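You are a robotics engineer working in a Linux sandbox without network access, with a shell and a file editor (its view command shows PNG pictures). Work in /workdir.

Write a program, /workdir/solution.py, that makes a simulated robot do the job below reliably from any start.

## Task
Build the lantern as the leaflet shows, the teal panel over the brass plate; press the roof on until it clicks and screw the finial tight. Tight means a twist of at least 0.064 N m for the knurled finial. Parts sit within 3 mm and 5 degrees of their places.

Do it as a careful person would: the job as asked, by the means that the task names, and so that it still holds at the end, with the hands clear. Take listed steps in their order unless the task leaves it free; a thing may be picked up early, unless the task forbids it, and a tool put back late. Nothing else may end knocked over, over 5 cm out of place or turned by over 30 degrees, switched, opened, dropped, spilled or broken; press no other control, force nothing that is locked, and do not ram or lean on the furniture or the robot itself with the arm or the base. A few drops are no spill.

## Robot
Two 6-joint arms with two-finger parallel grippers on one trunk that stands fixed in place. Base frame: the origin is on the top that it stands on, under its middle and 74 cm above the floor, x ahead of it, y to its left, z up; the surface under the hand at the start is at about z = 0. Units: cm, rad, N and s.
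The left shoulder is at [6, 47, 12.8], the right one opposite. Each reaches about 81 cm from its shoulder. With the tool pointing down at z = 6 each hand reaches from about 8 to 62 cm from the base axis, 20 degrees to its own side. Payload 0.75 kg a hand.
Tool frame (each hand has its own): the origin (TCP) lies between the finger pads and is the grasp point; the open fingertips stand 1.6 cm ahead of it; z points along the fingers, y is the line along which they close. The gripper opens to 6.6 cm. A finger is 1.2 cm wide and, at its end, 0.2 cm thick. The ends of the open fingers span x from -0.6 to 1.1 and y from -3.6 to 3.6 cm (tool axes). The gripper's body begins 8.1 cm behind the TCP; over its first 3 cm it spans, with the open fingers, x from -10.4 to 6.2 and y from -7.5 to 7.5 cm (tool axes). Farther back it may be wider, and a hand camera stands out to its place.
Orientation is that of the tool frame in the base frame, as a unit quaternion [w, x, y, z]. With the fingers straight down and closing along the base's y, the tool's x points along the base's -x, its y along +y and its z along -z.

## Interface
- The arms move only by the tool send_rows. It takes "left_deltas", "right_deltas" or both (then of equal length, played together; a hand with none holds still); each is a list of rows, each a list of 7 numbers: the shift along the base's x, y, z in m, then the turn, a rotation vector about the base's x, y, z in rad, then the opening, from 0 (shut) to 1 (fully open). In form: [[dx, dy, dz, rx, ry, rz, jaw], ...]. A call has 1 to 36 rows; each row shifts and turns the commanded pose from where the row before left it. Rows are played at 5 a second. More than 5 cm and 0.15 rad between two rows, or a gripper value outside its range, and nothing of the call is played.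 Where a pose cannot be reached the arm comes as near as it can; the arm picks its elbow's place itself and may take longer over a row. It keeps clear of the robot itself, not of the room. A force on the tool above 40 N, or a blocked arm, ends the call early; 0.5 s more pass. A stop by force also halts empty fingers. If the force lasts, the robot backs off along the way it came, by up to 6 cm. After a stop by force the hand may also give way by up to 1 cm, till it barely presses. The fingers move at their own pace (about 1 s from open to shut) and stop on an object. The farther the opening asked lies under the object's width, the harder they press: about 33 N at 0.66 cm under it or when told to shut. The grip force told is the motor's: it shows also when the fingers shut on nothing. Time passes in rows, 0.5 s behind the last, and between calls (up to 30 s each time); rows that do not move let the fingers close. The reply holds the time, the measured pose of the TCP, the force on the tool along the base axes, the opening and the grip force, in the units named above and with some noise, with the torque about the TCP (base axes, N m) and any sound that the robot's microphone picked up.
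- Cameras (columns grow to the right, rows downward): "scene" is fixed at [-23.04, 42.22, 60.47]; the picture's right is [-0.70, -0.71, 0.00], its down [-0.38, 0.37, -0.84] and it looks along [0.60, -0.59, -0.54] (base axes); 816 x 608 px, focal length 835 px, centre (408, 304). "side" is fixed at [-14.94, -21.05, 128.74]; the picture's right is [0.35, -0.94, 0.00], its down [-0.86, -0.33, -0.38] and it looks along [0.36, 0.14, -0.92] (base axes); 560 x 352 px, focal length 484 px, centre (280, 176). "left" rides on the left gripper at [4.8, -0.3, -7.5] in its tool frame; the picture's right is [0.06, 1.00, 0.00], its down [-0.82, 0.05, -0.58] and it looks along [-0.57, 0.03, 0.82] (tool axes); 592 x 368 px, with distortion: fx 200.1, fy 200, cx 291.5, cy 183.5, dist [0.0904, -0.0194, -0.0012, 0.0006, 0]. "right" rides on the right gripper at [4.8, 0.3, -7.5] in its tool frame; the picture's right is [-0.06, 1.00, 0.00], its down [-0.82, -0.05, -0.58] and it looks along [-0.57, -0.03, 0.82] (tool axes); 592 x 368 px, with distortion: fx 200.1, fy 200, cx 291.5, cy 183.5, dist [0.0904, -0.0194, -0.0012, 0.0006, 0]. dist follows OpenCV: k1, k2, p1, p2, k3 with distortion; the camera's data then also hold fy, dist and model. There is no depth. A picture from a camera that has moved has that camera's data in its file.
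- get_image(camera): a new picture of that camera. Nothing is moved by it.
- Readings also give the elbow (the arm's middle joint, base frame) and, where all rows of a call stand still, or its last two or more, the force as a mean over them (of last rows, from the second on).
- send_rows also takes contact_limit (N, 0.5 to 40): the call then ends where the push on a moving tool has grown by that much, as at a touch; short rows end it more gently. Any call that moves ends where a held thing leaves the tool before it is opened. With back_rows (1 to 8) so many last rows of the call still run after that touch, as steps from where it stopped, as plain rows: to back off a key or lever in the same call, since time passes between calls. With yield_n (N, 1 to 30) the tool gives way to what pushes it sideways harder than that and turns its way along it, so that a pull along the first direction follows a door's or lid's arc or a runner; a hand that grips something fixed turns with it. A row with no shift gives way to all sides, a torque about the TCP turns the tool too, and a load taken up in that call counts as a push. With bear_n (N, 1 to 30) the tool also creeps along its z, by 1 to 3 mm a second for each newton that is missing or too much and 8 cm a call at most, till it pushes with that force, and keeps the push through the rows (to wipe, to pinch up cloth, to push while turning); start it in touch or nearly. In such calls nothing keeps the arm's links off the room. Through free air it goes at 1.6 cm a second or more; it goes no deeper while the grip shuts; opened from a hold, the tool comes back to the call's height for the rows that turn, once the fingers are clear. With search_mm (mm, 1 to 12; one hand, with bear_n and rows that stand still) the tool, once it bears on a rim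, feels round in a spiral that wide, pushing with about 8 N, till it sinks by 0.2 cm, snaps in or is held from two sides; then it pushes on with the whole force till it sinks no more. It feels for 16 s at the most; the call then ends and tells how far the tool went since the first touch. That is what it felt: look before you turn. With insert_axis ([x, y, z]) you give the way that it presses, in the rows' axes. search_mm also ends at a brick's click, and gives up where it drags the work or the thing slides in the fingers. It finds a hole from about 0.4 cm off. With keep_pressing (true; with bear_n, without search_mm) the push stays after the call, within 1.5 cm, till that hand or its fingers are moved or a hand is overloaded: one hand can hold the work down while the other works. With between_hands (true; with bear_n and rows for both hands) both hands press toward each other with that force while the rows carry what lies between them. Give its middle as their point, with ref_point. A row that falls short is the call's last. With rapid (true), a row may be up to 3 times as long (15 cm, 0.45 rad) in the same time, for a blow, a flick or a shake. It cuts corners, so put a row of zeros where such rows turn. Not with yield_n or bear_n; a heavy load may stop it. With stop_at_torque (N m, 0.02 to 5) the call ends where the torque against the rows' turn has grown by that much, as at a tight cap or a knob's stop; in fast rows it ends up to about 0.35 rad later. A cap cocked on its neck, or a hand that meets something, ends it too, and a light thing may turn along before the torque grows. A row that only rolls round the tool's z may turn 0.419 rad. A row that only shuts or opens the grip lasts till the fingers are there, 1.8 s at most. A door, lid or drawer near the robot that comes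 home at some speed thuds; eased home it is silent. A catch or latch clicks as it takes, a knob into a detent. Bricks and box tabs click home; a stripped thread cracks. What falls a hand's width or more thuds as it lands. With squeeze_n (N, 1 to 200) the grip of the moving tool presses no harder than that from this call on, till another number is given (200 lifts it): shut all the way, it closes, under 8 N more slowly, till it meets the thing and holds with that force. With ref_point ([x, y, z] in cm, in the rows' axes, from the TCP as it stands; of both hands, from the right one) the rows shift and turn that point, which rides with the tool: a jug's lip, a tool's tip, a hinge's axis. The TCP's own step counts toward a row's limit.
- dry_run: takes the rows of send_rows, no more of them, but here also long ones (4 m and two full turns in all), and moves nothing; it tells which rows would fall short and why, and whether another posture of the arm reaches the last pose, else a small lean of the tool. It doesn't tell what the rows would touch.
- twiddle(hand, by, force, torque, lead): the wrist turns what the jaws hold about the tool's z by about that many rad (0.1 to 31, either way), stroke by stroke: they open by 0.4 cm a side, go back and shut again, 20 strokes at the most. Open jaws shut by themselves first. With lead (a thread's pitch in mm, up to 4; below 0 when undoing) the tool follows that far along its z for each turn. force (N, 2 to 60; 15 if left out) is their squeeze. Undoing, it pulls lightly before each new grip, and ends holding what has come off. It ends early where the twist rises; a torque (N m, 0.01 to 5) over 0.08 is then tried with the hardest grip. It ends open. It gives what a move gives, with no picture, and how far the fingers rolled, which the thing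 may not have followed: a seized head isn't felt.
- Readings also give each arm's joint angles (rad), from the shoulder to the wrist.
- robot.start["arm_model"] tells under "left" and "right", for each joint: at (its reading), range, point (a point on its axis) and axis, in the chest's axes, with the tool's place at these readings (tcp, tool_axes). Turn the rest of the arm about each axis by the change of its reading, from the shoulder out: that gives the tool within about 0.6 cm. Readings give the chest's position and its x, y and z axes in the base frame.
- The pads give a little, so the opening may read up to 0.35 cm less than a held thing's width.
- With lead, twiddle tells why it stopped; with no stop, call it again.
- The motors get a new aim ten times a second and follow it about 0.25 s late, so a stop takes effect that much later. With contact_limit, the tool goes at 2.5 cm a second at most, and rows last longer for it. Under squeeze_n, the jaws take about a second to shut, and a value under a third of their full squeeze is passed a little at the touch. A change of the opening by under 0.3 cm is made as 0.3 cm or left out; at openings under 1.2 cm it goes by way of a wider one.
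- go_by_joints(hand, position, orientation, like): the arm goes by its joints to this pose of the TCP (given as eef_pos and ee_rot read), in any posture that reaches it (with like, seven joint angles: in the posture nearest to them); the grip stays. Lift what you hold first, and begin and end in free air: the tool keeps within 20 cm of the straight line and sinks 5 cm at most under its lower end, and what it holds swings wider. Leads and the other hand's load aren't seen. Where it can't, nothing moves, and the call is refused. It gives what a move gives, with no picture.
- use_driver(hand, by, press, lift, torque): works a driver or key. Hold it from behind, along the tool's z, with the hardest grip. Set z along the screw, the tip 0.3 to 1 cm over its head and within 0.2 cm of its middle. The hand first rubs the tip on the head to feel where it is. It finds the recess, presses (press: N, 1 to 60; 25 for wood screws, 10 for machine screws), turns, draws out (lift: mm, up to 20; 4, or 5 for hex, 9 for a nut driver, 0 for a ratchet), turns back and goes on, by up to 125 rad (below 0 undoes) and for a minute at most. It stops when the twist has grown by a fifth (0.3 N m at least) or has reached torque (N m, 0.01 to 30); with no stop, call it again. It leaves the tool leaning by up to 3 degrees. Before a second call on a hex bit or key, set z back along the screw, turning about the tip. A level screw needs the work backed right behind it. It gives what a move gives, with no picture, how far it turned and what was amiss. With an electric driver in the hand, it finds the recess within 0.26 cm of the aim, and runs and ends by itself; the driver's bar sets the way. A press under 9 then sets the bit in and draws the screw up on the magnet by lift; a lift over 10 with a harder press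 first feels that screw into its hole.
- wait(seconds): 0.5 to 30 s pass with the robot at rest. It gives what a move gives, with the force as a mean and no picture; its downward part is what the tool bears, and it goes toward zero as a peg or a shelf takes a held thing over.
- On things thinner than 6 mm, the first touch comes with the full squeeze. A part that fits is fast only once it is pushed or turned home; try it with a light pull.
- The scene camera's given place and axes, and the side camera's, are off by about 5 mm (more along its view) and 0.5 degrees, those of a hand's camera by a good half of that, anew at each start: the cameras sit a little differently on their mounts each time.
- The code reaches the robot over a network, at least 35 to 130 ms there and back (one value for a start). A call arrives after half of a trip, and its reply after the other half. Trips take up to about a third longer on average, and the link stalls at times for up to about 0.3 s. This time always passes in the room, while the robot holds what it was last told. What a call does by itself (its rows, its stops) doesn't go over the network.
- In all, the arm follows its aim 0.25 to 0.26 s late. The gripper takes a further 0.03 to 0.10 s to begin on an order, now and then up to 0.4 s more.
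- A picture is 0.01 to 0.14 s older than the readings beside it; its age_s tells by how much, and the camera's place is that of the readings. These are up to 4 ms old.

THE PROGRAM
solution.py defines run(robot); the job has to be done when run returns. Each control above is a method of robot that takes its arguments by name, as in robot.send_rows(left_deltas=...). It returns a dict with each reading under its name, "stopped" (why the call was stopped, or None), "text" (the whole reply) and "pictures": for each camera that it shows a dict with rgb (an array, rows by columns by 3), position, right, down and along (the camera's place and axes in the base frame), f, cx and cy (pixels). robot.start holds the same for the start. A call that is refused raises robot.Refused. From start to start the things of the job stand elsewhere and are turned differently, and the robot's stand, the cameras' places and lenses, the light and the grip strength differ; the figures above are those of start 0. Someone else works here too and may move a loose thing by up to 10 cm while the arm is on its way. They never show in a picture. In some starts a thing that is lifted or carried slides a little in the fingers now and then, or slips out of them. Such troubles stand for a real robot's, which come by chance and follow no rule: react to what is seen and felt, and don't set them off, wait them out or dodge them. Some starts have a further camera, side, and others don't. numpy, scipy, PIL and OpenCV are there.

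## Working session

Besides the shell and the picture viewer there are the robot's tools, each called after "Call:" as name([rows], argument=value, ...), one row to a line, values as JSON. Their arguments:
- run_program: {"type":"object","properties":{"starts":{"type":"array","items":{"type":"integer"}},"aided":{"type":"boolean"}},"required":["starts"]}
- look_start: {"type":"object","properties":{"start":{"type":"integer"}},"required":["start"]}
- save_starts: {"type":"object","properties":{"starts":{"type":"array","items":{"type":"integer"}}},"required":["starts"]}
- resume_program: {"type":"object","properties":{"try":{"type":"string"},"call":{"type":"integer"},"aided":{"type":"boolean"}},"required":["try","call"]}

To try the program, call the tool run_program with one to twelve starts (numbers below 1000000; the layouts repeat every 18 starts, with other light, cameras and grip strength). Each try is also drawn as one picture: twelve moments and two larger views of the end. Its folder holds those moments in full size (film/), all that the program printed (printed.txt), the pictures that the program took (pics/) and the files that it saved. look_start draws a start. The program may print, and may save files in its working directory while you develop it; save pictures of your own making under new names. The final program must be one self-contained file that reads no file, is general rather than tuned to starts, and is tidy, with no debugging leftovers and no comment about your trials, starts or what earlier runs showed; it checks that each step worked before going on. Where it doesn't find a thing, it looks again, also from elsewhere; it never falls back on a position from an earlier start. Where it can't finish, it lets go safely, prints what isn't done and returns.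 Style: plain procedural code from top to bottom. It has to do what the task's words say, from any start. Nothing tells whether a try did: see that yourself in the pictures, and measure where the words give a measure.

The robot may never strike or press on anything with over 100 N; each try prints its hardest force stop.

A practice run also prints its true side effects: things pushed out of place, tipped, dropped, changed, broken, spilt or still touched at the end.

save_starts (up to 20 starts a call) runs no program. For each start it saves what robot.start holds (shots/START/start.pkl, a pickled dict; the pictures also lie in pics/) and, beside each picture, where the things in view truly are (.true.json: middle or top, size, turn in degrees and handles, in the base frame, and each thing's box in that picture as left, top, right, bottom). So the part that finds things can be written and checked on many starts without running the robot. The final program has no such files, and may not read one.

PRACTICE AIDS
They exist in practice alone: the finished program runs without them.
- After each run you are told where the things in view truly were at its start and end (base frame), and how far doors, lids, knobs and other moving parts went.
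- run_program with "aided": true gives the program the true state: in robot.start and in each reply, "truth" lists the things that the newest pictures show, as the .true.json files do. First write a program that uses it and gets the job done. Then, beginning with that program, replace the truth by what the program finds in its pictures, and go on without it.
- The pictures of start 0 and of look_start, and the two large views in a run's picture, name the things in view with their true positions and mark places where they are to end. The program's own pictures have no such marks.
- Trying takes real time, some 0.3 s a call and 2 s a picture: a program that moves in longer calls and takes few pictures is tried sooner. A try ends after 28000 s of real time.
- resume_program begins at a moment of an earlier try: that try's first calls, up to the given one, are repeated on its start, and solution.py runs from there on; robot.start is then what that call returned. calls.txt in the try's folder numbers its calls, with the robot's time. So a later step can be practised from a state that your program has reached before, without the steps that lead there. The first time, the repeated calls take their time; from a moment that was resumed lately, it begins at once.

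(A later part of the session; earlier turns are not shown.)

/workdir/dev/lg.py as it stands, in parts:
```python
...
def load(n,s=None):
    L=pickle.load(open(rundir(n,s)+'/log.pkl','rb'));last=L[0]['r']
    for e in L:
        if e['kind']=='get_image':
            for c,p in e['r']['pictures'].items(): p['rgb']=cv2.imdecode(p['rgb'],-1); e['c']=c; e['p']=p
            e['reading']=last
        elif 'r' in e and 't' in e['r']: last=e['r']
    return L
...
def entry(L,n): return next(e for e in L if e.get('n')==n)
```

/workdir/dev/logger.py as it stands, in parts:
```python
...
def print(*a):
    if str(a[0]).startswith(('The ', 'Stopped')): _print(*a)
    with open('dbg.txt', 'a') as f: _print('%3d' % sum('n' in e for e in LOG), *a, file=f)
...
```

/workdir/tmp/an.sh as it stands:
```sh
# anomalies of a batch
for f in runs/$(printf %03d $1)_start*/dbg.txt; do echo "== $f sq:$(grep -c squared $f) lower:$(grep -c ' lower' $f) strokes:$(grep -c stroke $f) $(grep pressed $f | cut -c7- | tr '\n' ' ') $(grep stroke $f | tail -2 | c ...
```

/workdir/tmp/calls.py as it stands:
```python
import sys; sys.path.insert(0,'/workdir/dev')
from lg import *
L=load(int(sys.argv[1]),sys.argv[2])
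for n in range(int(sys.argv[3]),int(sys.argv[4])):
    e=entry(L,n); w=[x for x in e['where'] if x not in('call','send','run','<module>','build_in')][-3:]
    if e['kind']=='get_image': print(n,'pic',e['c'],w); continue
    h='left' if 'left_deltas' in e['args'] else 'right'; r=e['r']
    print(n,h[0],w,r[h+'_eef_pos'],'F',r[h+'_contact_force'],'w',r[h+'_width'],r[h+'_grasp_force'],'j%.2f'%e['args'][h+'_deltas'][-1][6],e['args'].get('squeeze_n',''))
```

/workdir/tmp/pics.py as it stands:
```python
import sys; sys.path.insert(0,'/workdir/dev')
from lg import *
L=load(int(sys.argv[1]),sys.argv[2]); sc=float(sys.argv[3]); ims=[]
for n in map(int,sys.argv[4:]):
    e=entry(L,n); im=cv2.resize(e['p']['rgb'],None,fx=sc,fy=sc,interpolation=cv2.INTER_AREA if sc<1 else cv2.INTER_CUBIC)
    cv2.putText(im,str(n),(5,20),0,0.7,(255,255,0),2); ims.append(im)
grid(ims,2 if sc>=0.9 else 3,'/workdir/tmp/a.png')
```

Call:
run_program(starts=[112,113,114,115,116,117,118,119,120,121,122,123])

```text
start 112: the program ran to its end; ended at 523 s after 324 calls; force stops 0; side effects: none; picture: runs/064_start112/film.png
truly, at the start (base frame, cm): lantern frame middle [26.0, 0.7, 4.8], turned 66.0 degrees; teal lantern panel middle [37.9, 23.0, 4.5], turned -91.0 degrees; pink lantern panel middle [27.6, 23.1, 4.5], turned -91.0 degrees; brown lantern panel middle [42.6, 22.9, 4.5], turned -91.0 degrees; gold lantern panel middle [32.6, 23.0, 4.5], turned -91.0 degrees; battery candle middle [28.6, -21.1, 3.9], turned -84.0 degrees; lantern roof middle [39.2, -27.1, 3.2], turned -84.0 degrees; knurled finial middle [28.9, -30.1, 2.1], turned -84.0 degrees; panel tray middle [35.3, 23.0, 0.9], turned -91.0 degrees; pink t-shirt middle [31.5, 50.7, 2.2], its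 own corners (two of the hem, then the upper outer ends) [[33.8, 45.7, 0.3], [30.9, 51.1, 0.2], [37.7, 54.0, 0.1], [20.0, 46.3, 0.2]], the middle of its top edge [28.0, 55.2, 0.2], 22% lying open; lantern tray middle [34.6, -26.6, 0.6], turned -84.0 degrees; fretwork lantern leaflet middle [61.6, -5.0, 13.3], turned -90.0 degrees
truly, at the end (base frame, cm): lantern frame middle [16.4, 1.0, 4.8], turned 23.0 degrees; teal lantern panel middle [17.8, -2.1, 5.6], turned 23.0 degrees; pink lantern panel middle [19.6, 2.3, 5.6], turned -67.0 degrees; brown lantern panel middle [15.1, 4.2, 5.6], turned 23.0 degrees; gold lantern panel middle [13.3, -0.3, 5.6], turned -67.0 degrees; battery candle middle [16.4, 1.0, 5.0], turned -61.0 degrees; lantern roof middle [16.4, 1.0, 11.6], turned -67.0 degrees; knurled finial middle [16.4, 1.0, 14.9], turned 106.0 degrees; lantern tray middle [34.6, -26.6, 0.6], turned -84.0 degrees; panel tray middle [35.2, 23.0, 0.9], turned -91.0 degrees; pink t-shirt middle [31.5, 50.7, 2.2], its own corners (two of the hem, then the upper outer ends) [[33.8, 45.7, 0.3], [30.9, 51.1, 0.2], [37.7, 54.0, 0.1], [20.0, 46.3, 0.2]], the middle of its top edge [28.0, 55.2, 0.2], 22% lying open; fretwork lantern leaflet middle [61.6, -5.0, 13.3], turned -90.0 degrees
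The lantern is built.
real 447 s, cpu 35 s

start 113: the program ran to its end; ended at 571 s after 344 calls; force stops 0; side effects: none; picture: runs/064_start113/film.png
truly, at the start (base frame, cm): lantern frame middle [30.5, 0.4, 4.8], turned -15.0 degrees; teal lantern panel middle [36.2, 24.4, 4.5], turned -98.0 degrees; pink lantern panel middle [26.0, 25.9, 4.5], turned -98.0 degrees; brown lantern panel middle [40.9, 23.7, 4.5], turned -98.0 degrees; gold lantern panel middle [31.0, 25.1, 4.5], turned -98.0 degrees; battery candle middle [27.4, -17.6, 3.9], turned -80.0 degrees; lantern roof middle [38.4, -22.8, 3.2], turned -80.0 degrees; knurled finial middle [28.4, -26.5, 2.1], turned -80.0 degrees; panel tray middle [33.6, 24.7, 0.9], turned -98.0 degrees; lantern tray middle [33.8, -22.6, 0.6], turned -80.0 degrees; fretwork lantern leaflet middle [60.7, -2.4, 13.3], turned -87.0 degrees; pink t-shirt middle [31.5, 50.7, 2.2], its own corners (two of the hem, then the upper outer ends) [[33.8, 45.7, 0.3], [30.9, 51.1, 0.2], [37.7, 54.0, 0.1], [20.0, 46.3, 0.2]], the middle of its top edge [28.0, 55.2, 0.2], 22% lying open
truly, at the end (base frame, cm): lantern frame middle [15.1, 0.7, 4.8], turned -48.0 degrees; teal lantern panel middle [12.6, -1.5, 5.6], turned -48.0 degrees; pink lantern panel middle [17.4, -1.8, 5.6], turned 42.0 degrees; brown lantern panel middle [17.7, 3.1, 5.6], turned -48.0 degrees; gold lantern panel middle [12.8, 3.3, 5.6], turned 42.0 degrees; battery candle middle [15.1, 0.8, 5.0], turned -38.0 degrees; lantern roof middle [15.2, 0.8, 11.6], turned -48.0 degrees; knurled finial middle [15.2, 0.8, 14.9], turned 140.0 degrees; panel tray middle [33.6, 24.7, 0.9], turned -98.0 degrees; lantern tray middle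 [33.8, -22.6, 0.6], turned -80.0 degrees; pink t-shirt middle [31.5, 50.7, 2.2], its own corners (two of the hem, then the upper outer ends) [[33.8, 45.7, 0.3], [30.9, 51.1, 0.2], [37.7, 54.0, 0.1], [20.0, 46.3, 0.2]], the middle of its top edge [28.0, 55.2, 0.2], 22% lying open; fretwork lantern leaflet middle [60.7, -2.4, 13.3], turned -87.0 degrees
The lantern is built.
real 485 s, cpu 38 s

start 114: the program ran to its end; ended at 690 s after 432 calls; force stops 0; side effects: none; picture: runs/064_start114/film.png
truly, at the start (base frame, cm): lantern frame middle [34.2, -6.3, 4.8], turned 104.0 degrees; teal lantern panel middle [36.4, 19.2, 4.5], turned -95.0 degrees; pink lantern panel middle [26.1, 20.1, 4.5], turned -95.0 degrees; brown lantern panel middle [41.1, 18.8, 4.5], turned -95.0 degrees; gold lantern panel middle [31.1, 19.6, 4.5], turned -95.0 degrees; battery candle middle [27.0, -26.2, 3.9], turned -86.0 degrees; lantern roof middle [37.5, -32.4, 3.2], turned -86.0 degrees; knurled finial middle [27.2, -35.2, 2.1], turned -86.0 degrees; panel tray middle [33.7, 19.4, 0.9], turned -95.0 degrees; lantern tray middle [33.0, -31.8, 0.6], turned -86.0 degrees; fretwork lantern leaflet middle [59.9, -9.3, 13.3], turned -89.0 degrees; pink t-shirt middle [31.5, 45.7, 2.2], its own corners (two of the hem, then the upper outer ends) [[33.8, 40.6, 0.3], [30.9, 46.1, 0.2], [37.7, 48.9, 0.1], [20.0, 41.3, 0.2]], the middle of its top edge [28.0, 50.2, 0.2], 22% lying open
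truly, at the end (base frame, cm): lantern frame middle [16.0, 1.2, 4.8], turned 117.0 degrees; teal lantern panel middle [19.0, 2.8, 5.6], turned -63.0 degrees; pink lantern panel middle [14.3, 4.3, 5.6], turned 27.0 degrees; brown lantern panel middle [12.9, -0.4, 5.6], turned -63.0 degrees; gold lantern panel middle [17.5, -1.8, 5.6], turned 27.0 degrees; battery candle middle [15.9, 1.2, 5.0], turned -58.0 degrees; lantern roof middle [15.9, 1.2, 11.6], turned -63.0 degrees; knurled finial middle [15.9, 1.2, 14.9], turned -160.0 degrees; lantern tray middle [33.0, -31.8, 0.6], turned -86.0 degrees; panel tray middle [33.7, 19.4, 0.9], turned -95.0 degrees; pink t-shirt middle [31.5, 45.7, 2.2], its own corners (two of the hem, then the upper outer ends) [[33.8, 40.6, 0.3], [30.9, 46.1, 0.2], [37.7, 48.9, 0.1], [20.0, 41.3, 0.2]], the middle of its top edge [28.0, 50.2, 0.2], 22% lying open; fretwork lantern leaflet middle [59.9, -9.3, 13.3], turned -89.0 degrees
The lantern is built.
real 554 s, cpu 48 s

start 115: the program ran to its end; ended at 510 s after 323 calls; force stops 0; side effects: none; picture: runs/064_start115/film.png
truly, at the start (base frame, cm): lantern frame middle [26.7, 2.5, 4.8], turned -37.0 degrees; teal lantern panel middle [37.0, 27.3, 4.5], turned -86.0 degrees; pink lantern panel middle [26.7, 26.5, 4.5], turned -86.0 degrees; brown lantern panel middle [41.6, 27.7, 4.5], turned -86.0 degrees; gold lantern panel middle [31.7, 26.9, 4.5], turned -86.0 degrees; battery candle middle [28.6, -16.1, 3.9], turned -94.0 degrees; lantern roof middle [38.0, -23.8, 3.2], turned -94.0 degrees; knurled finial middle [27.4, -25.0, 2.1], turned -94.0 degrees; lantern tray middle [33.6, -22.5, 0.6], turned -94.0 degrees; panel tray middle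 [34.3, 27.1, 0.9], turned -86.0 degrees; fretwork lantern leaflet middle [60.3, 5.5, 13.3], turned -88.0 degrees; pink t-shirt middle [31.5, 60.7, 2.2], its own corners (two of the hem, then the upper outer ends) [[33.8, 55.6, 0.3], [30.9, 61.1, 0.2], [37.7, 63.9, 0.1], [20.0, 56.3, 0.2]], the middle of its top edge [28.0, 65.2, 0.2], 22% lying open
truly, at the end (base frame, cm): lantern frame middle [15.5, 0.8, 4.8], turned -56.0 degrees; teal lantern panel middle [12.7, -1.1, 5.6], turned -56.0 degrees; pink lantern panel middle [17.4, -2.0, 5.6], turned 34.0 degrees; brown lantern panel middle [18.3, 2.8, 5.6], turned -56.0 degrees; gold lantern panel middle [13.5, 3.7, 5.6], turned 34.0 degrees; battery candle middle [15.5, 0.8, 5.0], turned -60.0 degrees; lantern roof middle [15.5, 0.9, 11.6], turned -56.0 degrees; knurled finial middle [15.5, 0.9, 14.9], turned 119.0 degrees; panel tray middle [34.2, 27.1, 0.9], turned -86.0 degrees; lantern tray middle [33.6, -22.5, 0.6], turned -94.0 degrees; pink t-shirt middle [31.5, 60.7, 2.2], its own corners (two of the hem, then the upper outer ends) [[33.8, 55.6, 0.3], [30.9, 61.1, 0.2], [37.7, 63.9, 0.1], [20.0, 56.3, 0.2]], the middle of its top edge [28.0, 65.2, 0.2], 22% lying open; fretwork lantern leaflet middle [60.3, 5.5, 13.3], turned -88.0 degrees
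The lantern is built.
real 424 s, cpu 32 s

start 116: the program ran to its end; ended at 739 s after 468 calls; force stops 0; side effects: none; picture: runs/064_start116/film.png
truly, at the start (base frame, cm): lantern frame middle [34.2, 4.1, 4.8], turned 127.0 degrees; teal lantern panel middle [37.0, 30.0, 4.5], turned -89.0 degrees; pink lantern panel middle [26.7, 29.9, 4.5], turned -89.0 degrees; brown lantern panel middle [41.7, 30.0, 4.5], turned -89.0 degrees; gold lantern panel middle [31.7, 29.9, 4.5], turned -89.0 degrees; battery candle middle [27.3, -18.0, 3.9], turned -80.0 degrees; lantern roof middle [38.4, -23.3, 3.2], turned -80.0 degrees; knurled finial middle [28.3, -27.0, 2.1], turned -80.0 degrees; lantern tray middle [33.8, -23.0, 0.6], turned -80.0 degrees; fretwork lantern leaflet middle [60.5, 3.1, 13.3], turned -93.0 degrees; panel tray middle [34.4, 29.9, 0.9], turned -89.0 degrees
truly, at the end (base frame, cm): lantern frame middle [15.4, -1.1, 4.8], turned 129.0 degrees; teal lantern panel middle [18.1, 1.0, 5.6], turned -51.0 degrees; pink lantern panel middle [13.2, 1.5, 5.6], turned 39.0 degrees; brown lantern panel middle [12.7, -3.4, 5.6], turned -51.0 degrees; gold lantern panel middle [17.5, -3.8, 5.6], turned 39.0 degrees; battery candle middle [15.4, -1.2, 5.0], turned -42.0 degrees; lantern roof middle [15.4, -1.2, 11.6], turned -51.0 degrees; knurled finial middle [15.4, -1.2, 14.9], turned 141.0 degrees; panel tray middle [34.3, 29.9, 0.9], turned -89.0 degrees; lantern tray middle [33.8, -23.0, 0.6], turned -80.0 degrees; pink t-shirt middle [31.5, 60.7, 2.2], its own corners (two of the hem, then the upper outer ends) [[33.8, 55.6, 0.3], [30.9, 61.1, 0.2], [37.7, 63.9, 0.1], [20.0, 56.3, 0.2]], the middle of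 its top edge [28.0, 65.2, 0.2], 22% lying open; fretwork lantern leaflet middle [60.5, 3.1, 13.3], turned -93.0 degrees
The lantern is built.
real 651 s, cpu 54 s

start 117: the program ran to its end; ended at 536 s after 305 calls; force stops 0; side effects: none; picture: runs/064_start117/film.png
truly, at the start (base frame, cm): lantern frame middle [26.4, -7.3, 4.8], turned 46.0 degrees; teal lantern panel middle [36.9, 23.3, 4.5], turned -96.0 degrees; pink lantern panel middle [26.6, 24.3, 4.5], turned -96.0 degrees; brown lantern panel middle [41.6, 22.8, 4.5], turned -96.0 degrees; gold lantern panel middle [31.6, 23.8, 4.5], turned -96.0 degrees; battery candle middle [27.5, -28.6, 3.9], turned -88.0 degrees; lantern roof middle [37.7, -35.2, 3.2], turned -88.0 degrees; knurled finial middle [27.3, -37.6, 2.1], turned -88.0 degrees; panel tray middle [34.2, 23.5, 0.9], turned -96.0 degrees; fretwork lantern leaflet middle [60.0, -9.7, 13.3], turned -89.0 degrees; lantern tray middle [33.2, -34.4, 0.6], turned -88.0 degrees; pink t-shirt middle [31.5, 50.7, 2.2], its own corners (two of the hem, then the upper outer ends) [[33.8, 45.6, 0.3], [30.9, 51.1, 0.2], [37.7, 53.9, 0.1], [20.0, 46.3, 0.2]], the middle of its top edge [28.0, 55.2, 0.2], 22% lying open
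truly, at the end (base frame, cm): lantern frame middle [17.0, 1.2, 4.8], turned 25.0 degrees; teal lantern panel middle [18.5, -1.8, 5.6], turned 25.0 degrees; pink lantern panel middle [20.2, 2.8, 5.6], turned -65.0 degrees; brown lantern panel middle [15.6, 4.4, 5.6], turned 25.0 degrees; gold lantern panel middle [14.0, -0.2, 5.6], turned -65.0 degrees; battery candle middle [17.1, 1.3, 5.0], turned -61.0 degrees; lantern roof middle [17.0, 1.3, 11.6], turned -65.0 degrees; knurled finial middle [17.0, 1.3, 14.9], turned 100.0 degrees; lantern tray middle [33.2, -34.4, 0.6], turned -88.0 degrees; panel tray middle [34.2, 23.5, 0.9], turned -96.0 degrees; pink t-shirt middle [31.5, 50.7, 2.2], its own corners (two of the hem, then the upper outer ends) [[33.8, 45.6, 0.3], [30.9, 51.1, 0.2], [37.7, 53.9, 0.1], [20.0, 46.3, 0.2]], the middle of its top edge [28.0, 55.2, 0.2], 22% lying open; fretwork lantern leaflet middle [60.0, -9.7, 13.3], turned -89.0 degrees
The lantern is built.
real 452 s, cpu 35 s

start 118: the program ran to its end; ended at 496 s after 293 calls; force stops 0; side effects: none; picture: runs/064_start118/film.png
truly, at the start (base frame, cm): lantern frame middle [34.9, -9.0, 4.8], turned 22.0 degrees; teal lantern panel middle [36.4, 18.2, 4.5], turned -91.0 degrees; pink lantern panel middle [26.1, 18.4, 4.5], turned -91.0 degrees; brown lantern panel middle [41.1, 18.1, 4.5], turned -91.0 degrees; gold lantern panel middle [31.1, 18.3, 4.5], turned -91.0 degrees; battery candle middle [26.4, -27.2, 3.9], turned -88.0 degrees; lantern roof middle [36.6, -34.0, 3.2], turned -88.0 degrees; knurled finial middle [26.2, -36.2, 2.1], turned -88.0 degrees; panel tray middle [33.7, 18.2, 0.9], turned -91.0 degrees; lantern tray middle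 [32.1, -33.1, 0.6], turned -88.0 degrees; fretwork lantern leaflet middle [58.5, -2.9, 13.3], turned -88.0 degrees
truly, at the end (base frame, cm): lantern frame middle [15.7, 0.3, 4.8], turned 12.0 degrees; teal lantern panel middle [16.4, -3.0, 5.6], turned 12.0 degrees; pink lantern panel middle [19.1, 1.1, 5.6], turned -78.0 degrees; brown lantern panel middle [15.0, 3.7, 5.6], turned 12.0 degrees; gold lantern panel middle [12.3, -0.4, 5.6], turned -78.0 degrees; battery candle middle [15.7, 0.4, 5.0], turned -75.0 degrees; lantern roof middle [15.7, 0.3, 11.6], turned -78.0 degrees; knurled finial middle [15.7, 0.3, 14.9], turned 103.0 degrees; lantern tray middle [32.1, -33.1, 0.6], turned -88.0 degrees; panel tray middle [33.7, 18.2, 0.9], turned -91.0 degrees; pink t-shirt middle [31.5, 50.7, 2.2], its own corners (two of the hem, then the upper outer ends) [[33.8, 45.7, 0.3], [30.9, 51.1, 0.2], [37.7, 54.0, 0.1], [20.0, 46.3, 0.2]], the middle of its top edge [28.0, 55.2, 0.2], 22% lying open; fretwork lantern leaflet middle [58.5, -2.9, 13.3], turned -88.0 degrees
The lantern is built.
real 403 s, cpu 30 s

start 119: the program ran to its end; ended at 354 s after 232 calls; force stops 1, the hardest at 53 N; side effects: none; picture: runs/064_start119/film.png
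truly, at the start (base frame, cm): lantern frame middle [34.3, -5.1, 4.8], turned 171.0 degrees; teal lantern panel middle [38.0, 20.4, 4.5], turned -90.0 degrees; pink lantern panel middle [27.7, 20.4, 4.5], turned -90.0 degrees; brown lantern panel middle [42.7, 20.3, 4.5], turned -90.0 degrees; gold lantern panel middle [32.7, 20.4, 4.5], turned -90.0 degrees; battery candle middle [27.1, -24.9, 3.9], turned -84.0 degrees; lantern roof middle [37.8, -30.9, 3.2], turned -84.0 degrees; knurled finial middle [27.5, -33.9, 2.1], turned -84.0 degrees; lantern tray middle [33.2, -30.3, 0.6], turned -84.0 degrees; panel tray middle [35.4, 20.4, 0.9], turned -90.0 degrees; fretwork lantern leaflet middle [60.7, -4.5, 13.3], turned -90.0 degrees
truly, at the end (base frame, cm): lantern frame middle [17.4, -3.2, 4.8], turned 79.0 degrees; teal lantern panel middle [20.7, -3.9, 5.6], turned -101.0 degrees; pink lantern panel middle [18.0, 0.1, 5.6], turned -10.0 degrees; brown lantern panel middle [14.0, -2.6, 5.6], turned -101.0 degrees; gold lantern panel middle [16.7, -6.6, 5.6], turned -11.0 degrees; battery candle middle [17.4, -3.2, 5.0], turned -90.0 degrees; lantern roof middle [13.1, -21.0, 2.6], turned 3.0 degrees; knurled finial middle [27.5, -33.9, 2.1], turned -84.0 degrees; lantern tray middle [33.2, -30.3, 0.6], turned -84.0 degrees; panel tray middle [35.4, 20.4, 0.9], turned -90.0 degrees; pink t-shirt middle [31.5, 50.7, 2.2], its own corners (two of the hem, then the upper outer ends) [[33.8, 45.6, 0.3], [30.9, 51.1, 0.2], [37.7, 53.9, 0.1], [20.0, 46.3, 0.2]], the middle of its top edge [28.0, 55.2, 0.2], 22% lying open; fretwork lantern leaflet middle [60.7, -4.5, 13.3], turned -90.0 degrees
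Stopped: 33 is not a number from 1 to 30. Not done: fitting the roof, fitting the finial, tightening the finial.
The roof isn't set down: the right arm was stopped on its way.
real 304 s, cpu 31 s

start 120: the program ran to its end; ended at 488 s after 287 calls; force stops 0; side effects: none; picture: runs/064_start120/film.png
truly, at the start (base frame, cm): lantern frame middle [27.4, -4.4, 4.8], turned 71.0 degrees; teal lantern panel middle [36.5, 24.6, 4.5], turned -88.0 degrees; pink lantern panel middle [26.2, 24.3, 4.5], turned -88.0 degrees; brown lantern panel middle [41.2, 24.7, 4.5], turned -88.0 degrees; gold lantern panel middle [31.2, 24.4, 4.5], turned -88.0 degrees; battery candle middle [27.3, -23.4, 3.9], turned -90.0 degrees; lantern roof middle [37.3, -30.3, 3.2], turned -90.0 degrees; knurled finial middle [26.8, -32.4, 2.1], turned -90.0 degrees; panel tray middle [33.9, 24.5, 0.9], turned -88.0 degrees; lantern tray middle [32.8, -29.3, 0.6], turned -90.0 degrees; fretwork lantern leaflet middle [59.7, -0.1, 13.3], turned -89.0 degrees; pink t-shirt middle [31.5, 50.7, 2.2], its own corners (two of the hem, then the upper outer ends) [[33.8, 45.7, 0.3], [30.9, 51.1, 0.2], [37.7, 54.0, 0.1], [20.0, 46.3, 0.2]], the middle of its top edge [28.0, 55.2, 0.2], 22% lying open
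truly, at the end (base frame, cm): lantern frame middle [15.8, 0.1, 4.8], turned 19.0 degrees; teal lantern panel middle [16.9, -3.1, 5.6], turned 19.0 degrees; pink lantern panel middle [19.0, 1.3, 5.6], turned -71.0 degrees; brown lantern panel middle [14.6, 3.4, 5.6], turned 19.0 degrees; gold lantern panel middle [12.4, -1.0, 5.6], turned -71.0 degrees; battery candle middle [15.7, 0.2, 5.0], turned -62.0 degrees; lantern roof middle [15.7, 0.1, 11.6], turned -71.0 degrees; knurled finial middle [15.7, 0.1, 14.9], turned 110.0 degrees; lantern tray middle [32.8, -29.3, 0.6], turned -90.0 degrees; panel tray middle [33.8, 24.5, 0.9], turned -88.0 degrees; pink t-shirt middle [31.5, 50.7, 2.2], its own corners (two of the hem, then the upper outer ends) [[33.8, 45.7, 0.3], [30.9, 51.1, 0.2], [37.7, 54.0, 0.1], [20.0, 46.3, 0.2]], the middle of its top edge [28.0, 55.2, 0.2], 22% lying open; fretwork lantern leaflet middle [59.7, -0.1, 13.3], turned -89.0 degrees
The lantern is built.
real 415 s, cpu 29 s

start 121: the program ran to its end; ended at 553 s after 348 calls; force stops 0; side effects: none; picture: runs/064_start121/film.png
truly, at the start (base frame, cm): lantern frame middle [27.1, 4.7, 4.8], turned 167.0 degrees; teal lantern panel middle [36.6, 26.3, 4.5], turned -82.0 degrees; pink lantern panel middle [26.4, 24.9, 4.5], turned -82.0 degrees; brown lantern panel middle [41.2, 27.0, 4.5], turned -82.0 degrees; gold lantern panel middle [31.3, 25.6, 4.5], turned -82.0 degrees; battery candle middle [27.9, -14.6, 3.9], turned -87.0 degrees; lantern roof middle [38.2, -21.1, 3.2], turned -87.0 degrees; knurled finial middle [27.8, -23.6, 2.1], turned -87.0 degrees; panel tray middle [33.9, 26.0, 0.9], turned -82.0 degrees; lantern tray middle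 [33.7, -20.3, 0.6], turned -87.0 degrees; pink t-shirt middle [31.5, 60.7, 2.2], its own corners (two of the hem, then the upper outer ends) [[33.8, 55.6, 0.3], [30.9, 61.1, 0.2], [37.7, 63.9, 0.1], [20.0, 56.3, 0.2]], the middle of its top edge [28.0, 65.2, 0.2], 22% lying open; fretwork lantern leaflet middle [60.9, 3.5, 13.3], turned -88.0 degrees
truly, at the end (base frame, cm): lantern frame middle [15.5, 1.2, 4.8], turned 90.0 degrees; teal lantern panel middle [18.9, 1.3, 5.6], turned -90.0 degrees; pink lantern panel middle [15.5, 4.7, 5.6], turned 0.0 degrees; brown lantern panel middle [12.0, 1.2, 5.6], turned -90.0 degrees; gold lantern panel middle [15.5, -2.2, 5.6], turned 0.0 degrees; battery candle middle [15.5, 1.3, 5.0], turned -88.0 degrees; lantern roof middle [15.5, 1.2, 11.6], turned -90.0 degrees; knurled finial middle [15.5, 1.2, 14.9], turned 94.0 degrees; panel tray middle [33.9, 26.0, 0.9], turned -82.0 degrees; lantern tray middle [33.7, -20.3, 0.6], turned -87.0 degrees; pink t-shirt middle [31.5, 60.7, 2.2], its own corners (two of the hem, then the upper outer ends) [[33.8, 55.6, 0.3], [30.9, 61.1, 0.2], [37.7, 63.9, 0.1], [20.0, 56.3, 0.2]], the middle of its top edge [28.0, 65.2, 0.2], 22% lying open; fretwork lantern leaflet middle [60.9, 3.5, 13.3], turned -88.0 degrees
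The lantern is built.
real 467 s, cpu 38 s

start 122: the program ran to its end; ended at 399 s after 263 calls; force stops 1, the hardest at 40 N; side effects: none; picture: runs/064_start122/film.png
truly, at the start (base frame, cm): lantern frame middle [32.9, -5.5, 4.8], turned -173.0 degrees; teal lantern panel middle [37.0, 15.7, 4.5], turned -94.0 degrees; pink lantern panel middle [26.8, 16.4, 4.5], turned -94.0 degrees; brown lantern panel middle [41.7, 15.4, 4.5], turned -94.0 degrees; gold lantern panel middle [31.8, 16.0, 4.5], turned -94.0 degrees; battery candle middle [26.1, -26.8, 3.9], turned -79.0 degrees; lantern roof middle [37.2, -31.8, 3.2], turned -79.0 degrees; knurled finial middle [27.3, -35.7, 2.1], turned -79.0 degrees; panel tray middle [34.4, 15.9, 0.9], turned -94.0 degrees; lantern tray middle [32.6, -31.6, 0.6], turned -79.0 degrees; fretwork lantern leaflet middle [61.4, -4.0, 13.3], turned -90.0 degrees; pink t-shirt middle [31.5, 50.7, 2.2], its own corners (two of the hem, then the upper outer ends) [[33.8, 45.6, 0.3], [30.9, 51.1, 0.2], [37.7, 53.9, 0.1], [20.0, 46.3, 0.2]], the middle of its top edge [28.0, 55.2, 0.2], 22% lying open
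truly, at the end (base frame, cm): lantern frame middle [13.9, 20.4, 4.8], turned 106.0 degrees; teal lantern panel middle [17.1, 21.4, 5.6], turned -74.0 degrees; pink lantern panel middle [12.9, 23.8, 5.6], turned -164.0 degrees; brown lantern panel middle [10.6, 19.4, 5.6], turned -74.0 degrees; gold lantern panel middle [31.7, 16.0, 4.5], turned -94.0 degrees; battery candle middle [13.9, 20.4, 5.0], turned -156.0 degrees; lantern roof middle [37.2, -31.8, 3.2], turned -79.0 degrees; knurled finial middle [27.3, -35.7, 2.1], turned -79.0 degrees; lantern tray middle [32.6, -31.6, 0.6], turned -79.0 degrees; panel tray middle [34.3, 15.9, 0.9], turned -94.0 degrees; pink t-shirt middle [31.5, 50.7, 2.2], its own corners (two of the hem, then the upper outer ends) [[33.8, 45.6, 0.3], [30.9, 51.1, 0.2], [37.7, 53.9, 0.1], [20.0, 46.3, 0.2]], the middle of its top edge [28.0, 55.2, 0.2], 22% lying open; fretwork lantern leaflet middle [61.4, -4.0, 13.3], turned -90.0 degrees
Stopped: the brown isn't to be found. Not done: fitting the brown, fitting the gold, fitting the roof, fitting the finial, tightening the finial.
real 329 s, cpu 40 s

start 123: the program ran to its end; ended at 475 s after 296 calls; force stops 0; side effects: none; picture: runs/064_start123/film.png
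truly, at the start (base frame, cm): lantern frame middle [26.7, 2.4, 4.8], turned 145.0 degrees; teal lantern panel middle [37.2, 23.9, 4.5], turned -91.0 degrees; pink lantern panel middle [26.9, 24.1, 4.5], turned -91.0 degrees; brown lantern panel middle [41.9, 23.9, 4.5], turned -91.0 degrees; gold lantern panel middle [31.9, 24.0, 4.5], turned -91.0 degrees; battery candle middle [27.1, -13.0, 3.9], turned -90.0 degrees; lantern roof middle [37.1, -20.0, 3.2], turned -90.0 degrees; knurled finial middle [26.6, -22.0, 2.1], turned -90.0 degrees; lantern tray middle [32.6, -19.0, 0.6], turned -90.0 degrees; panel tray middle [34.5, 24.0, 0.9], turned -91.0 degrees; fretwork lantern leaflet middle [59.5, 2.5, 13.3], turned -92.0 degrees
truly, at the end (base frame, cm): lantern frame middle [16.3, -0.1, 4.8], turned 123.0 degrees; teal lantern panel middle [19.1, 1.8, 5.6], turned -57.0 degrees; pink lantern panel middle [14.3, 2.7, 5.6], turned 33.0 degrees; brown lantern panel middle [13.4, -2.1, 5.6], turned -57.0 degrees; gold lantern panel middle [18.1, -3.0, 5.6], turned 33.0 degrees; battery candle middle [16.3, -0.2, 5.0], turned -55.0 degrees; lantern roof middle [16.2, -0.2, 11.6], turned -57.0 degrees; knurled finial middle [16.2, -0.2, 14.9], turned 132.0 degrees; panel tray middle [34.3, 24.0, 0.9], turned -91.0 degrees; lantern tray middle [32.6, -19.0, 0.6], turned -90.0 degrees; pink t-shirt middle [31.5, 60.7, 2.2], its own corners (two of the hem, then the upper outer ends) [[33.8, 55.7, 0.3], [30.9, 61.1, 0.2], [37.7, 64.0, 0.1], [20.0, 56.3, 0.2]], the middle of its top edge [28.0, 65.2, 0.2], 22% lying open; fretwork lantern leaflet middle [59.5, 2.5, 13.3], turned -92.0 degrees
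The lantern is built.
real 403 s, cpu 31 s
```

```bash
cd /workdir; sh tmp/an.sh 64 8; echo; tail -12 runs/064_start119/dbg.txt; python tmp/calls.py 64 119 208 232
```

```text
== runs/064_start112/dbg.txt sq:0 lower:13 strokes:8 pressed 26 snap  stop M -0.15 w stop M -0.01 w 
== runs/064_start113/dbg.txt sq:3 lower:15 strokes:8 pressed 26 snap  stop M -0.03 w stop M -0.03 w 
== runs/064_start114/dbg.txt sq:2 lower:15 strokes:8 pressed 26 snap  stop M -0.08 w stop M -0.03 w 
229    [call 229 send_rows stopped: stopped in row 6 (right hand): the held thing left the tool; the commanded pose is now the measured one]
229    [call 229: heard: thud]
229 Beginning the step anew: the finial slipped out of the fingers.
261   fallen finial [ 36.1  -41.28   1.55] 108.0 61.0
272    [call 272 send_rows stopped: stopped in row 7 (right hand): the held thing left the tool; the commanded pose is now the measured one]
272 Beginning the step anew: the finial slipped out of the fingers.
278   fallen finial [ 35.61 -41.16   1.68] 111.0 53.0
== runs/064_start115/dbg.txt sq:2 lower:14 strokes:8 pressed 26 snap  stop M 0.01 w  stop M -0.07 w 
== runs/064_start116/dbg.txt sq:5 lower:20 strokes:8 pressed 26 snap  stop M -0.05 w stop M -0.04 w 
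276 Beginning the step anew: the gold panel doesn't sit square in the fingers.
== runs/064_start117/dbg.txt sq:0 lower:14 strokes:8 pressed 26 snap  stop M -0.08 w stop M -0.05 w 
== runs/064_start118/dbg.txt sq:0 lower:12 strokes:8 pressed 26 snap  stop M -0.14 w stop M -0.05 w 
== runs/064_start119/dbg.txt sq:0 lower:12 strokes:0  
228    [call 228 send_rows stopped: stopped in row 15 (right hand): the force on the tool passed its limit at 53 N (the readings are from after the stop); the commanded p
228 The roof isn't set down: the right arm was stopped on its way.
== runs/064_start120/dbg.txt sq:0 lower:12 strokes:8 pressed 26 snap  stop M -0.09 w stop M -0.07 w 
== runs/064_start121/dbg.txt sq:0 lower:14 strokes:8 pressed 26 snap  stop M -0.09 w stop M -0.08 w 
== runs/064_start122/dbg.txt sq:3 lower:8 strokes:0  
137   load unseen
139    [call 139 send_rows stopped: stopped in row 8 (left hand): the force on the tool passed its limit at 40 N (the readings are from after the stop); the commanded pos
157 Beginning the step anew: the brown panel doesn't sit square in the fingers.
262 Stopped: the brown isn't to be found. Not done: fitting the brown, fitting the gold, fitting the roof, fitting the finial, tightening the finial.
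== runs/064_start123/dbg.txt sq:0 lower:11 strokes:8 pressed 26 snap  stop M -0.09 w stop M -0.09 w 

168   hover [ 0.01  0.03 -0.15] grip [0.27 0.   6.51] 
170   lower [-0.37 -0.1  -0.26] 
183   hover [-0.15 -0.06 -0.22] grip [0.23 0.01 6.5 ] 
185   lower [-0.01  0.06  0.1 ] 
189   lower [-0.02  0.1   0.33] 
194   left gold [ 0.   -0.03  0.01] 
214 roof gripped right 2.08
219   hover [ 0.08 -0.01  0.05] grip [0.12 0.01 4.36] 
224   lower [0.03 0.27 0.49] 
227 Stopped: 33 is not a number from 1 to 30. Not done: fitting the roof, fitting the finial, tightening the finial.
228    [call 228 send_rows stopped: stopped in row 15 (right hand): the force on the tool passed its limit at 53 N (the readings are from after the stop); the commanded pose is now the measured one]
228 The roof isn't set down: the right arm was stopped on its way.
208 r ['grip_part', 'line_up', 'move'] [38.17, -30.67, 8.18] F [2.0, -0.6, -2.0] w 4.39 0.1 j0.67 
209 pic right ['grip_part', 'line_up', 'take_picture']
210 r ['grip_part', 'line_up', 'move'] [37.92, -30.64, 8.18] F [5.3, 1.6, 0.6] w 4.39 0.0 j0.67 
211 pic right ['grip_part', 'line_up', 'take_picture']
212 r ['grip_part', 'settle', 'move'] [38.09, -30.6, 5.32] F [3.6, 1.7, 1.2] w 4.39 0.1 j0.67 
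213 r ['grip_part', 'settle', 'move'] [37.78, -30.66, 5.14] F [7.8, 3.8, -1.0] w 4.39 0.0 j0.67 
214 r ['g', 'grip_part', 'set_opening'] [37.73, -30.69, 5.14] F [3.9, 2.2, 0.7] w 2.08 33.3 j0.00 200
215 r ['pick_up', 'move'] [37.62, -30.63, 7.32] F [-1.8, -1.3, -4.6] w 2.08 33.1 j0.00 
216 r ['fit_roof', 'travel', 'move'] [24.23, -7.26, 16.16] F [-3.1, -4.3, -4.3] w 2.08 33.2 j0.00 
217 pic right ['g', 'hover', 'take_picture']
218 r ['hover', 'carry', 'move'] [24.89, -7.17, 15.87] F [-0.7, -3.8, -3.6] w 2.08 33.1 j0.00 
219 pic right ['g', 'hover', 'take_picture']
220 r ['fit_roof', 'carry', 'move'] [17.13, 0.38, 16.11] F [-2.1, -9.4, -3.8] w 2.08 32.6 j0.00 
221 r ['fit_roof', 'settle', 'move'] [17.05, 0.55, 14.72] F [2.2, 9.0, 2.4] w 2.08 33.0 j0.00 
222 r ['fit_roof', 'settle', 'move'] [17.1, 0.44, 14.81] F [-1.4, -3.2, -4.0] w 2.08 33.1 j0.00 
223 r ['lower', 'carry', 'move'] [17.01, 0.52, 14.23] F [-1.0, -4.7, 1.1] w 2.11 33.0 j0.00 
224 pic right ['g', 'lower', 'take_picture']
225 r ['fit_roof'] [17.03, 0.53, 14.19] F [1.7, 4.3, 24.7] w 2.08 32.6 j0.00 
226 r ['fit_roof'] [17.05, 0.63, 14.2] F [1.6, 0.7, 32.0] w 2.08 32.7 j0.00 
227 r ['fit_roof'] [17.06, 0.67, 14.17] F [1.0, -0.2, 34.5] w 2.08 32.8 j0.00 
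228 r ['stand_aside', 'travel', 'move'] [12.55, -20.77, 4.59] F [-0.4, -0.4, 2.6] w 2.08 33.2 j0.00 
229 r ['clear_hands', 'let_go', 'set_opening'] [12.65, -20.73, 4.63] F [0.6, 0.7, 1.5] w 4.39 0.0 j0.67 200
230 r ['clear_hands', 'let_go', 'move'] [12.32, -20.89, 8.62] F [-1.0, 1.2, -3.4] w 4.39 0.0 j0.67 
231 r ['park', 'travel', 'move'] [32.29, -29.57, 24.52] F [-6.3, -3.4, -7.2] w 4.39 0.0 j0.67 
```

```bash
cd /workdir && python tmp/pics.py 64 119 0.9 194 217 219 224; sed -n 1,60p runs/064_start119/dbg.txt | head -32; python - <<'E'
import sys; sys.path.insert(0,'dev')
from lg import *
L=load(64,'119')
for n in (180,186,195,217,218,220,225):
    st=entry(L,n)['state']; T=st['LOOSE']['frame']; print(n,T[:3,3].round(2),np.degrees(np.arctan2(T[1,0],T[0,0])).round(1),np.degrees(np.arccos(T[2,2])).round(1))
E
ls runs/064_start119/film
```

```text
  9 frame gripped right 1.38
 16 frame at [16.69  0.16 -0.01] -44.9
 30 candle gripped right 3.64
 37   hover [-0.17 -0.02 -0.19] grip [ 0.36 -0.01  4.56] 
 41   hover [ 0.04 -0.01 -0.07] grip [ 0.34 -0.02  4.55] 
 43   lower [-0.04  0.01  0.08] 
 46   left candle [0.01 0.05 0.08] 
 58 teal gripped left 0.18
 63   hover [-0.06 -0.02 -0.1 ] grip [ 0.35 -0.02  6.78] 
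 65   lower [-0.05 -0.08 -0.1 ] 
 69   lower [ 0.04 -0.09 -0.2 ] 
 74   left teal [0.   0.   0.01] 
 81 pink gripped left 0.18
 90   hover [ 0.03 -0.04  0.08] grip [0.27 0.01 6.92] 
 92   lower [-0.08  0.01 -0.01] 
 96   lower [-0.06 -0.06  0.06] 
102   left pink [-0.    0.02 -0.  ] 
115 brown gripped left 0.18
126   hover [ 0.08 -0.05 -0.03] grip [0.51 0.01 6.79] 
128   lower [ 0.11  0.01 -0.17] 
132   lower [0.04 0.01 0.26] 
137   left brown [-0.   -0.04  0.03] 
146 gold gripped left 0.18
159   hover [ 0.07  0.12 -0.18] grip [0.26 0.01 6.5 ] 
161   lower [-0.41 -0.02 -0.7 ] 
168   hover [ 0.01  0.03 -0.15] grip [0.27 0.   6.51] 
170   lower [-0.37 -0.1  -0.26] 
183   hover [-0.15 -0.06 -0.22] grip [0.23 0.01 6.5 ] 
185   lower [-0.01  0.06  0.1 ] 
189   lower [-0.02  0.1   0.33] 
194   left gold [ 0.   -0.03  0.01] 
214 roof gripped right 2.08
180 [16.73  0.45 -0.01] -44.7 0.0
186 [16.73  0.46 -0.01] -44.7 0.0
195 [16.73  0.48 -0.01] -44.6 0.0
217 [16.72  0.49 -0.01] -44.6 0.0
218 [17.16  0.36 -0.01] -44.2 0.0
220 [17.16  0.35 -0.01] -44.3 0.0
225 [17.16  0.35 -0.01] -44.3 0.0
00_0s.png
01_16s.png
02_45s.png
03_62s.png
04_86s.png
05_105s.png
06_139s.png
07_170s.png
08_213s.png
09_251s.png
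10_312s.png
11_354s.png
```

View /workdir/tmp/a.png

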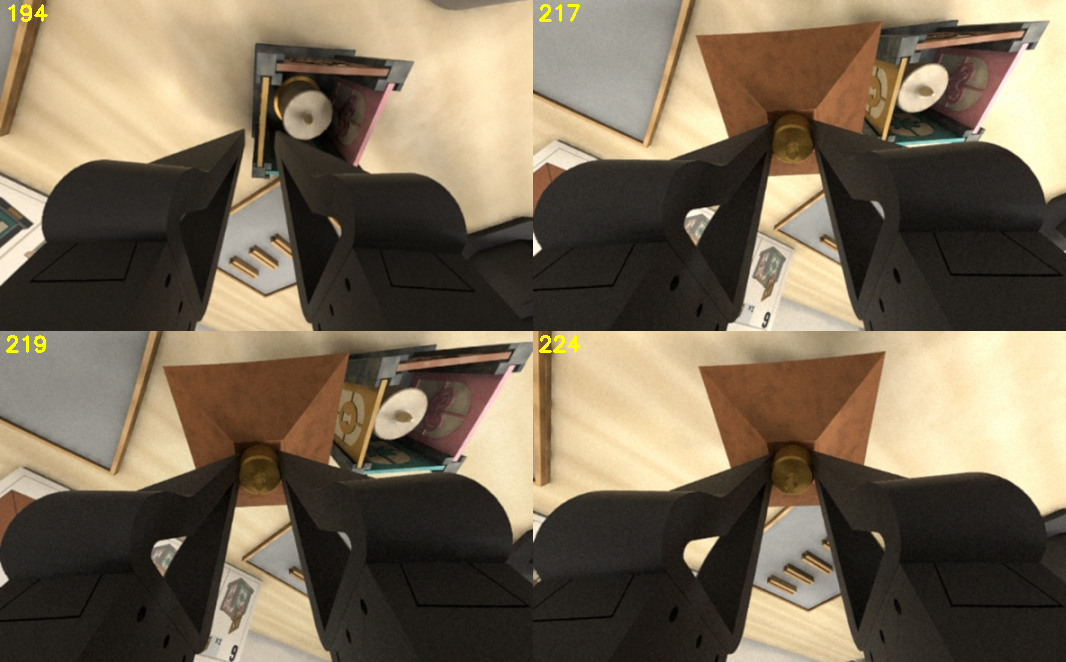

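```bash
cd /workdir && for r in 032 033 052 064; do for f in runs/${r}_start*/dbg.txt; do awk -v f=$f '/roof (off|gripped)/{r=1} r&&/lower/{printf "%s%s | ", substr(f,15,3), $0} /pressed|Stopped/{if(r){print $0; r=0}}' $f; done; done | sed 's/ *[0-9]*   lower//g; s/[0-9]*   pressed//' | awk '{$1=$1};1' | paste - - | cut -c1-130; cat dev/dbg.py; cat tmp/g3.py
```

```text
[ 0.02 -0.05 0.27] | 26 snap	[ 0.09 -0.03 0.68] | [-0.05 0.03 0.27] | 26 snap
[0.06 0.03 0.37] | 26 snap	[0.07 0. 0.24] | 26 snap
[0.02 0.03 0.26] | 26 snap	[ 0.1 -0.01 0.13] | 26 snap
[0.09 0. 0.21] | 26 snap	[-0.03 -0.07 0.17] | 26 snap
[ 0.09 -0.01 0.24] | 26 snap	[0.02 0.03 0.13] | 26 snap
[ 0.04 -0.07 0.09] | 26 snap	[ 0.11 -0.02 0.28] | 26 snap
[ 0.13 -0.04 0.18] | 26 snap	[0.06 0.05 0.16] | 26 snap
[ 0.11 -0.01 0.24] | 26 snap	[0.17 0.01 0.23] | 26 snap
[-0.06 -0.08 0.27] | 26 snap	[-0.03 0.04 0.14] | 26 snap
[0.01 0.07 0.23] | 26 snap	[0.03 0.27 0.49] | 227 Stopped: 33 is not a number from 1 to 30. Not done: fitting the roof, fitting th
[-0.05 -0.05 0.3 ] | 26 snap	[-0.1 -0. 0.27] | 26 snap
[0.05 0.11 0.21] | 26 snap	
def draw(picture, solids, others=(), k=1, crop=None, colour=(0,255,0), im=None):
    if im is None: im=cv2.resize((255*(picture['lens']['rgb']/255.)**0.7).astype(np.uint8),None,fx=k,fy=k,interpolation=cv2.INTER_CUBIC)
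    P=outline(picture,solids,list(others))[0]
    for u in project(picture,P) if len(P) else []:
        x,y=((u+0.5)*k).astype(int)
        if 0<=y<im.shape[0] and 0<=x<im.shape[1]: im[y,x]=colour
    return im
def around(im,picture,T,k,r=150,z=3):
    u=(project(picture,apply(T,[0,0,z]))*k).astype(int)
    x0=int(np.clip(u[0]-r,0,im.shape[1]-2*r));y0=int(np.clip(u[1]-r,0,im.shape[0]-2*r))
    return im[y0:y0+2*r,x0:x0+2*r].copy()
def label(im,t):
    cv2.putText(im,t,(2,12),0,0.42,(255,0,0),1); return im
KEY=dict(frame='lantern frame',candle='battery candle',roof='lantern roof',finial='knurled finial',**{n:n+' lantern panel' for n in PANELS})
def truths(r):
    out={}
    for t in r.get('truth',[]):
        for n,k in KEY.items():
            if t['name']==k: out[n]=upright(*t['centre'][:2],t['foot_top_z'][0],t['yaw'])
    return out
def showfit(pic,f,k=3,like=None):
    im=cv2.resize((255*(pic['lens']['rgb']/255.)**0.7).astype(np.uint8) if like is None else np.repeat((255*likeness(pic,like)).astype(np.uint8)[...,None],3,2),None,fx=k,fy=k,interpolation=cv2.INTER_CUBIC)
    if 'dev' in f:
        for u,t in zip(project(pic,f['dev'][0]),f['dev'][6]):
            cv2.circle(im,tuple(((u+0.5)*k).astype(int).tolist()),1,(0,255,0) if t>0.55 else (255,0,0),-1)
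    return im
# usage: g3.py run start calls... : frame fit and load overlay
import sys; sys.path.insert(0,'dev')
from lg import *
exec(src('p1_geo.py','p2_arm.py','p3_shape.py','p4_see.py','p5_track.py','dbg.py'))
L=load(int(sys.argv[1]),sys.argv[2])
set_up_arms(Fake(L[0]['r']))
ims=[]
for n in map(int,sys.argv[3:]):
    e=entry(L,n); restore(globals(),e); h=e['c']
    pic=hand_picture(h,e['p'])
    if ARM[h]['load']: print('load',see_load(h,pic),ARM[h]['grip'][:3,3])
    f=measure(h,pic,'frame',LOOSE['frame'],DOUBT[SLOT['frame'],SLOT['frame']]+spread(.25,.25,0,0,1.5))
    print(n,round(f['share'],2),round(f['shown'],2),f['pose'][:3,3],LOOSE['frame'][:3,3],np.degrees(ARM[h]['offset']))
    im=showfit(pic,f,3)
    if ARM[h]['load']: draw(pic,placed(SHAPES[ARM[h]['load']],tool(h)@ARM[h]['grip']),[],3,im=im,colour=(0,0,255))
    ims.append(label(around(im,pic,f['pose'],3,240,6),str(n)))
grid(ims,4,'tmp/a.png')
```

```bash
cd /workdir && cat dev/lg.py | head -20; cat >> dev/lg.py <<'E'
_src=src
def src(*a):
    return _src(*a).replace('length=lengths.sum(), told=told)','length=lengths.sum(), told=told, dev=(points, normals, jacobian, target - jacobian @ change, trust * np.minimum(lengths / 2, 1), ways, trust))')
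E
python tmp/g3.py 64 119 217 219 41 194
```

```text
# helpers to load practice logs
import pickle,glob,sys,types,numpy as np,cv2
np.set_printoptions(precision=2,suppress=True,linewidth=220)
def rundir(n,s=None):
    if n<0: return sorted(glob.glob('/workdir/runs/*'))[n]
    return sorted(glob.glob('/workdir/runs/%03d_start%s'%(n,'*' if s is None else s)))[0]
def load(n,s=None):
    L=pickle.load(open(rundir(n,s)+'/log.pkl','rb'));last=L[0]['r']
    for e in L:
        if e['kind']=='get_image':
            for c,p in e['r']['pictures'].items(): p['rgb']=cv2.imdecode(p['rgb'],-1); e['c']=c; e['p']=p
            e['reading']=last
        elif 'r' in e and 't' in e['r']: last=e['r']
    return L
class Fake:
    def __init__(s,start): s.start=start
def src(*names):
    return ''.join(open('/workdir/dev/'+n).read() for n in names)
def grid(ims,cols,out):
    h=max(i.shape[0] for i in ims);w=max(i.shape[1] for i in ims)
load True [0.11 0.01 4.4 ]
217 0.72 0.54 [17.15  0.38 -0.01] [16.72  0.49 -0.01] [ 1.21  0.82 -0.77 -3.48  0.63  0.91]
load True [0.12 0.01 4.36]
219 0.78 0.55 [17.16  0.35  0.02] [17.16  0.36 -0.01] [ 1.21  0.82 -0.77 -3.48  0.63  0.91]
load True [ 0.34 -0.02  4.55]
41 0.95 0.6 [16.6   0.12  0.08] [16.63  0.1   0.01] [ 1.39  0.44 -0.23 -3.55  0.53  0.8 ]
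194 0.99 0.82 [16.8   0.43  0.03] [16.73  0.46 -0.01] [ 0.77  0.08 -0.2  -1.51 -0.66  1.52]
```

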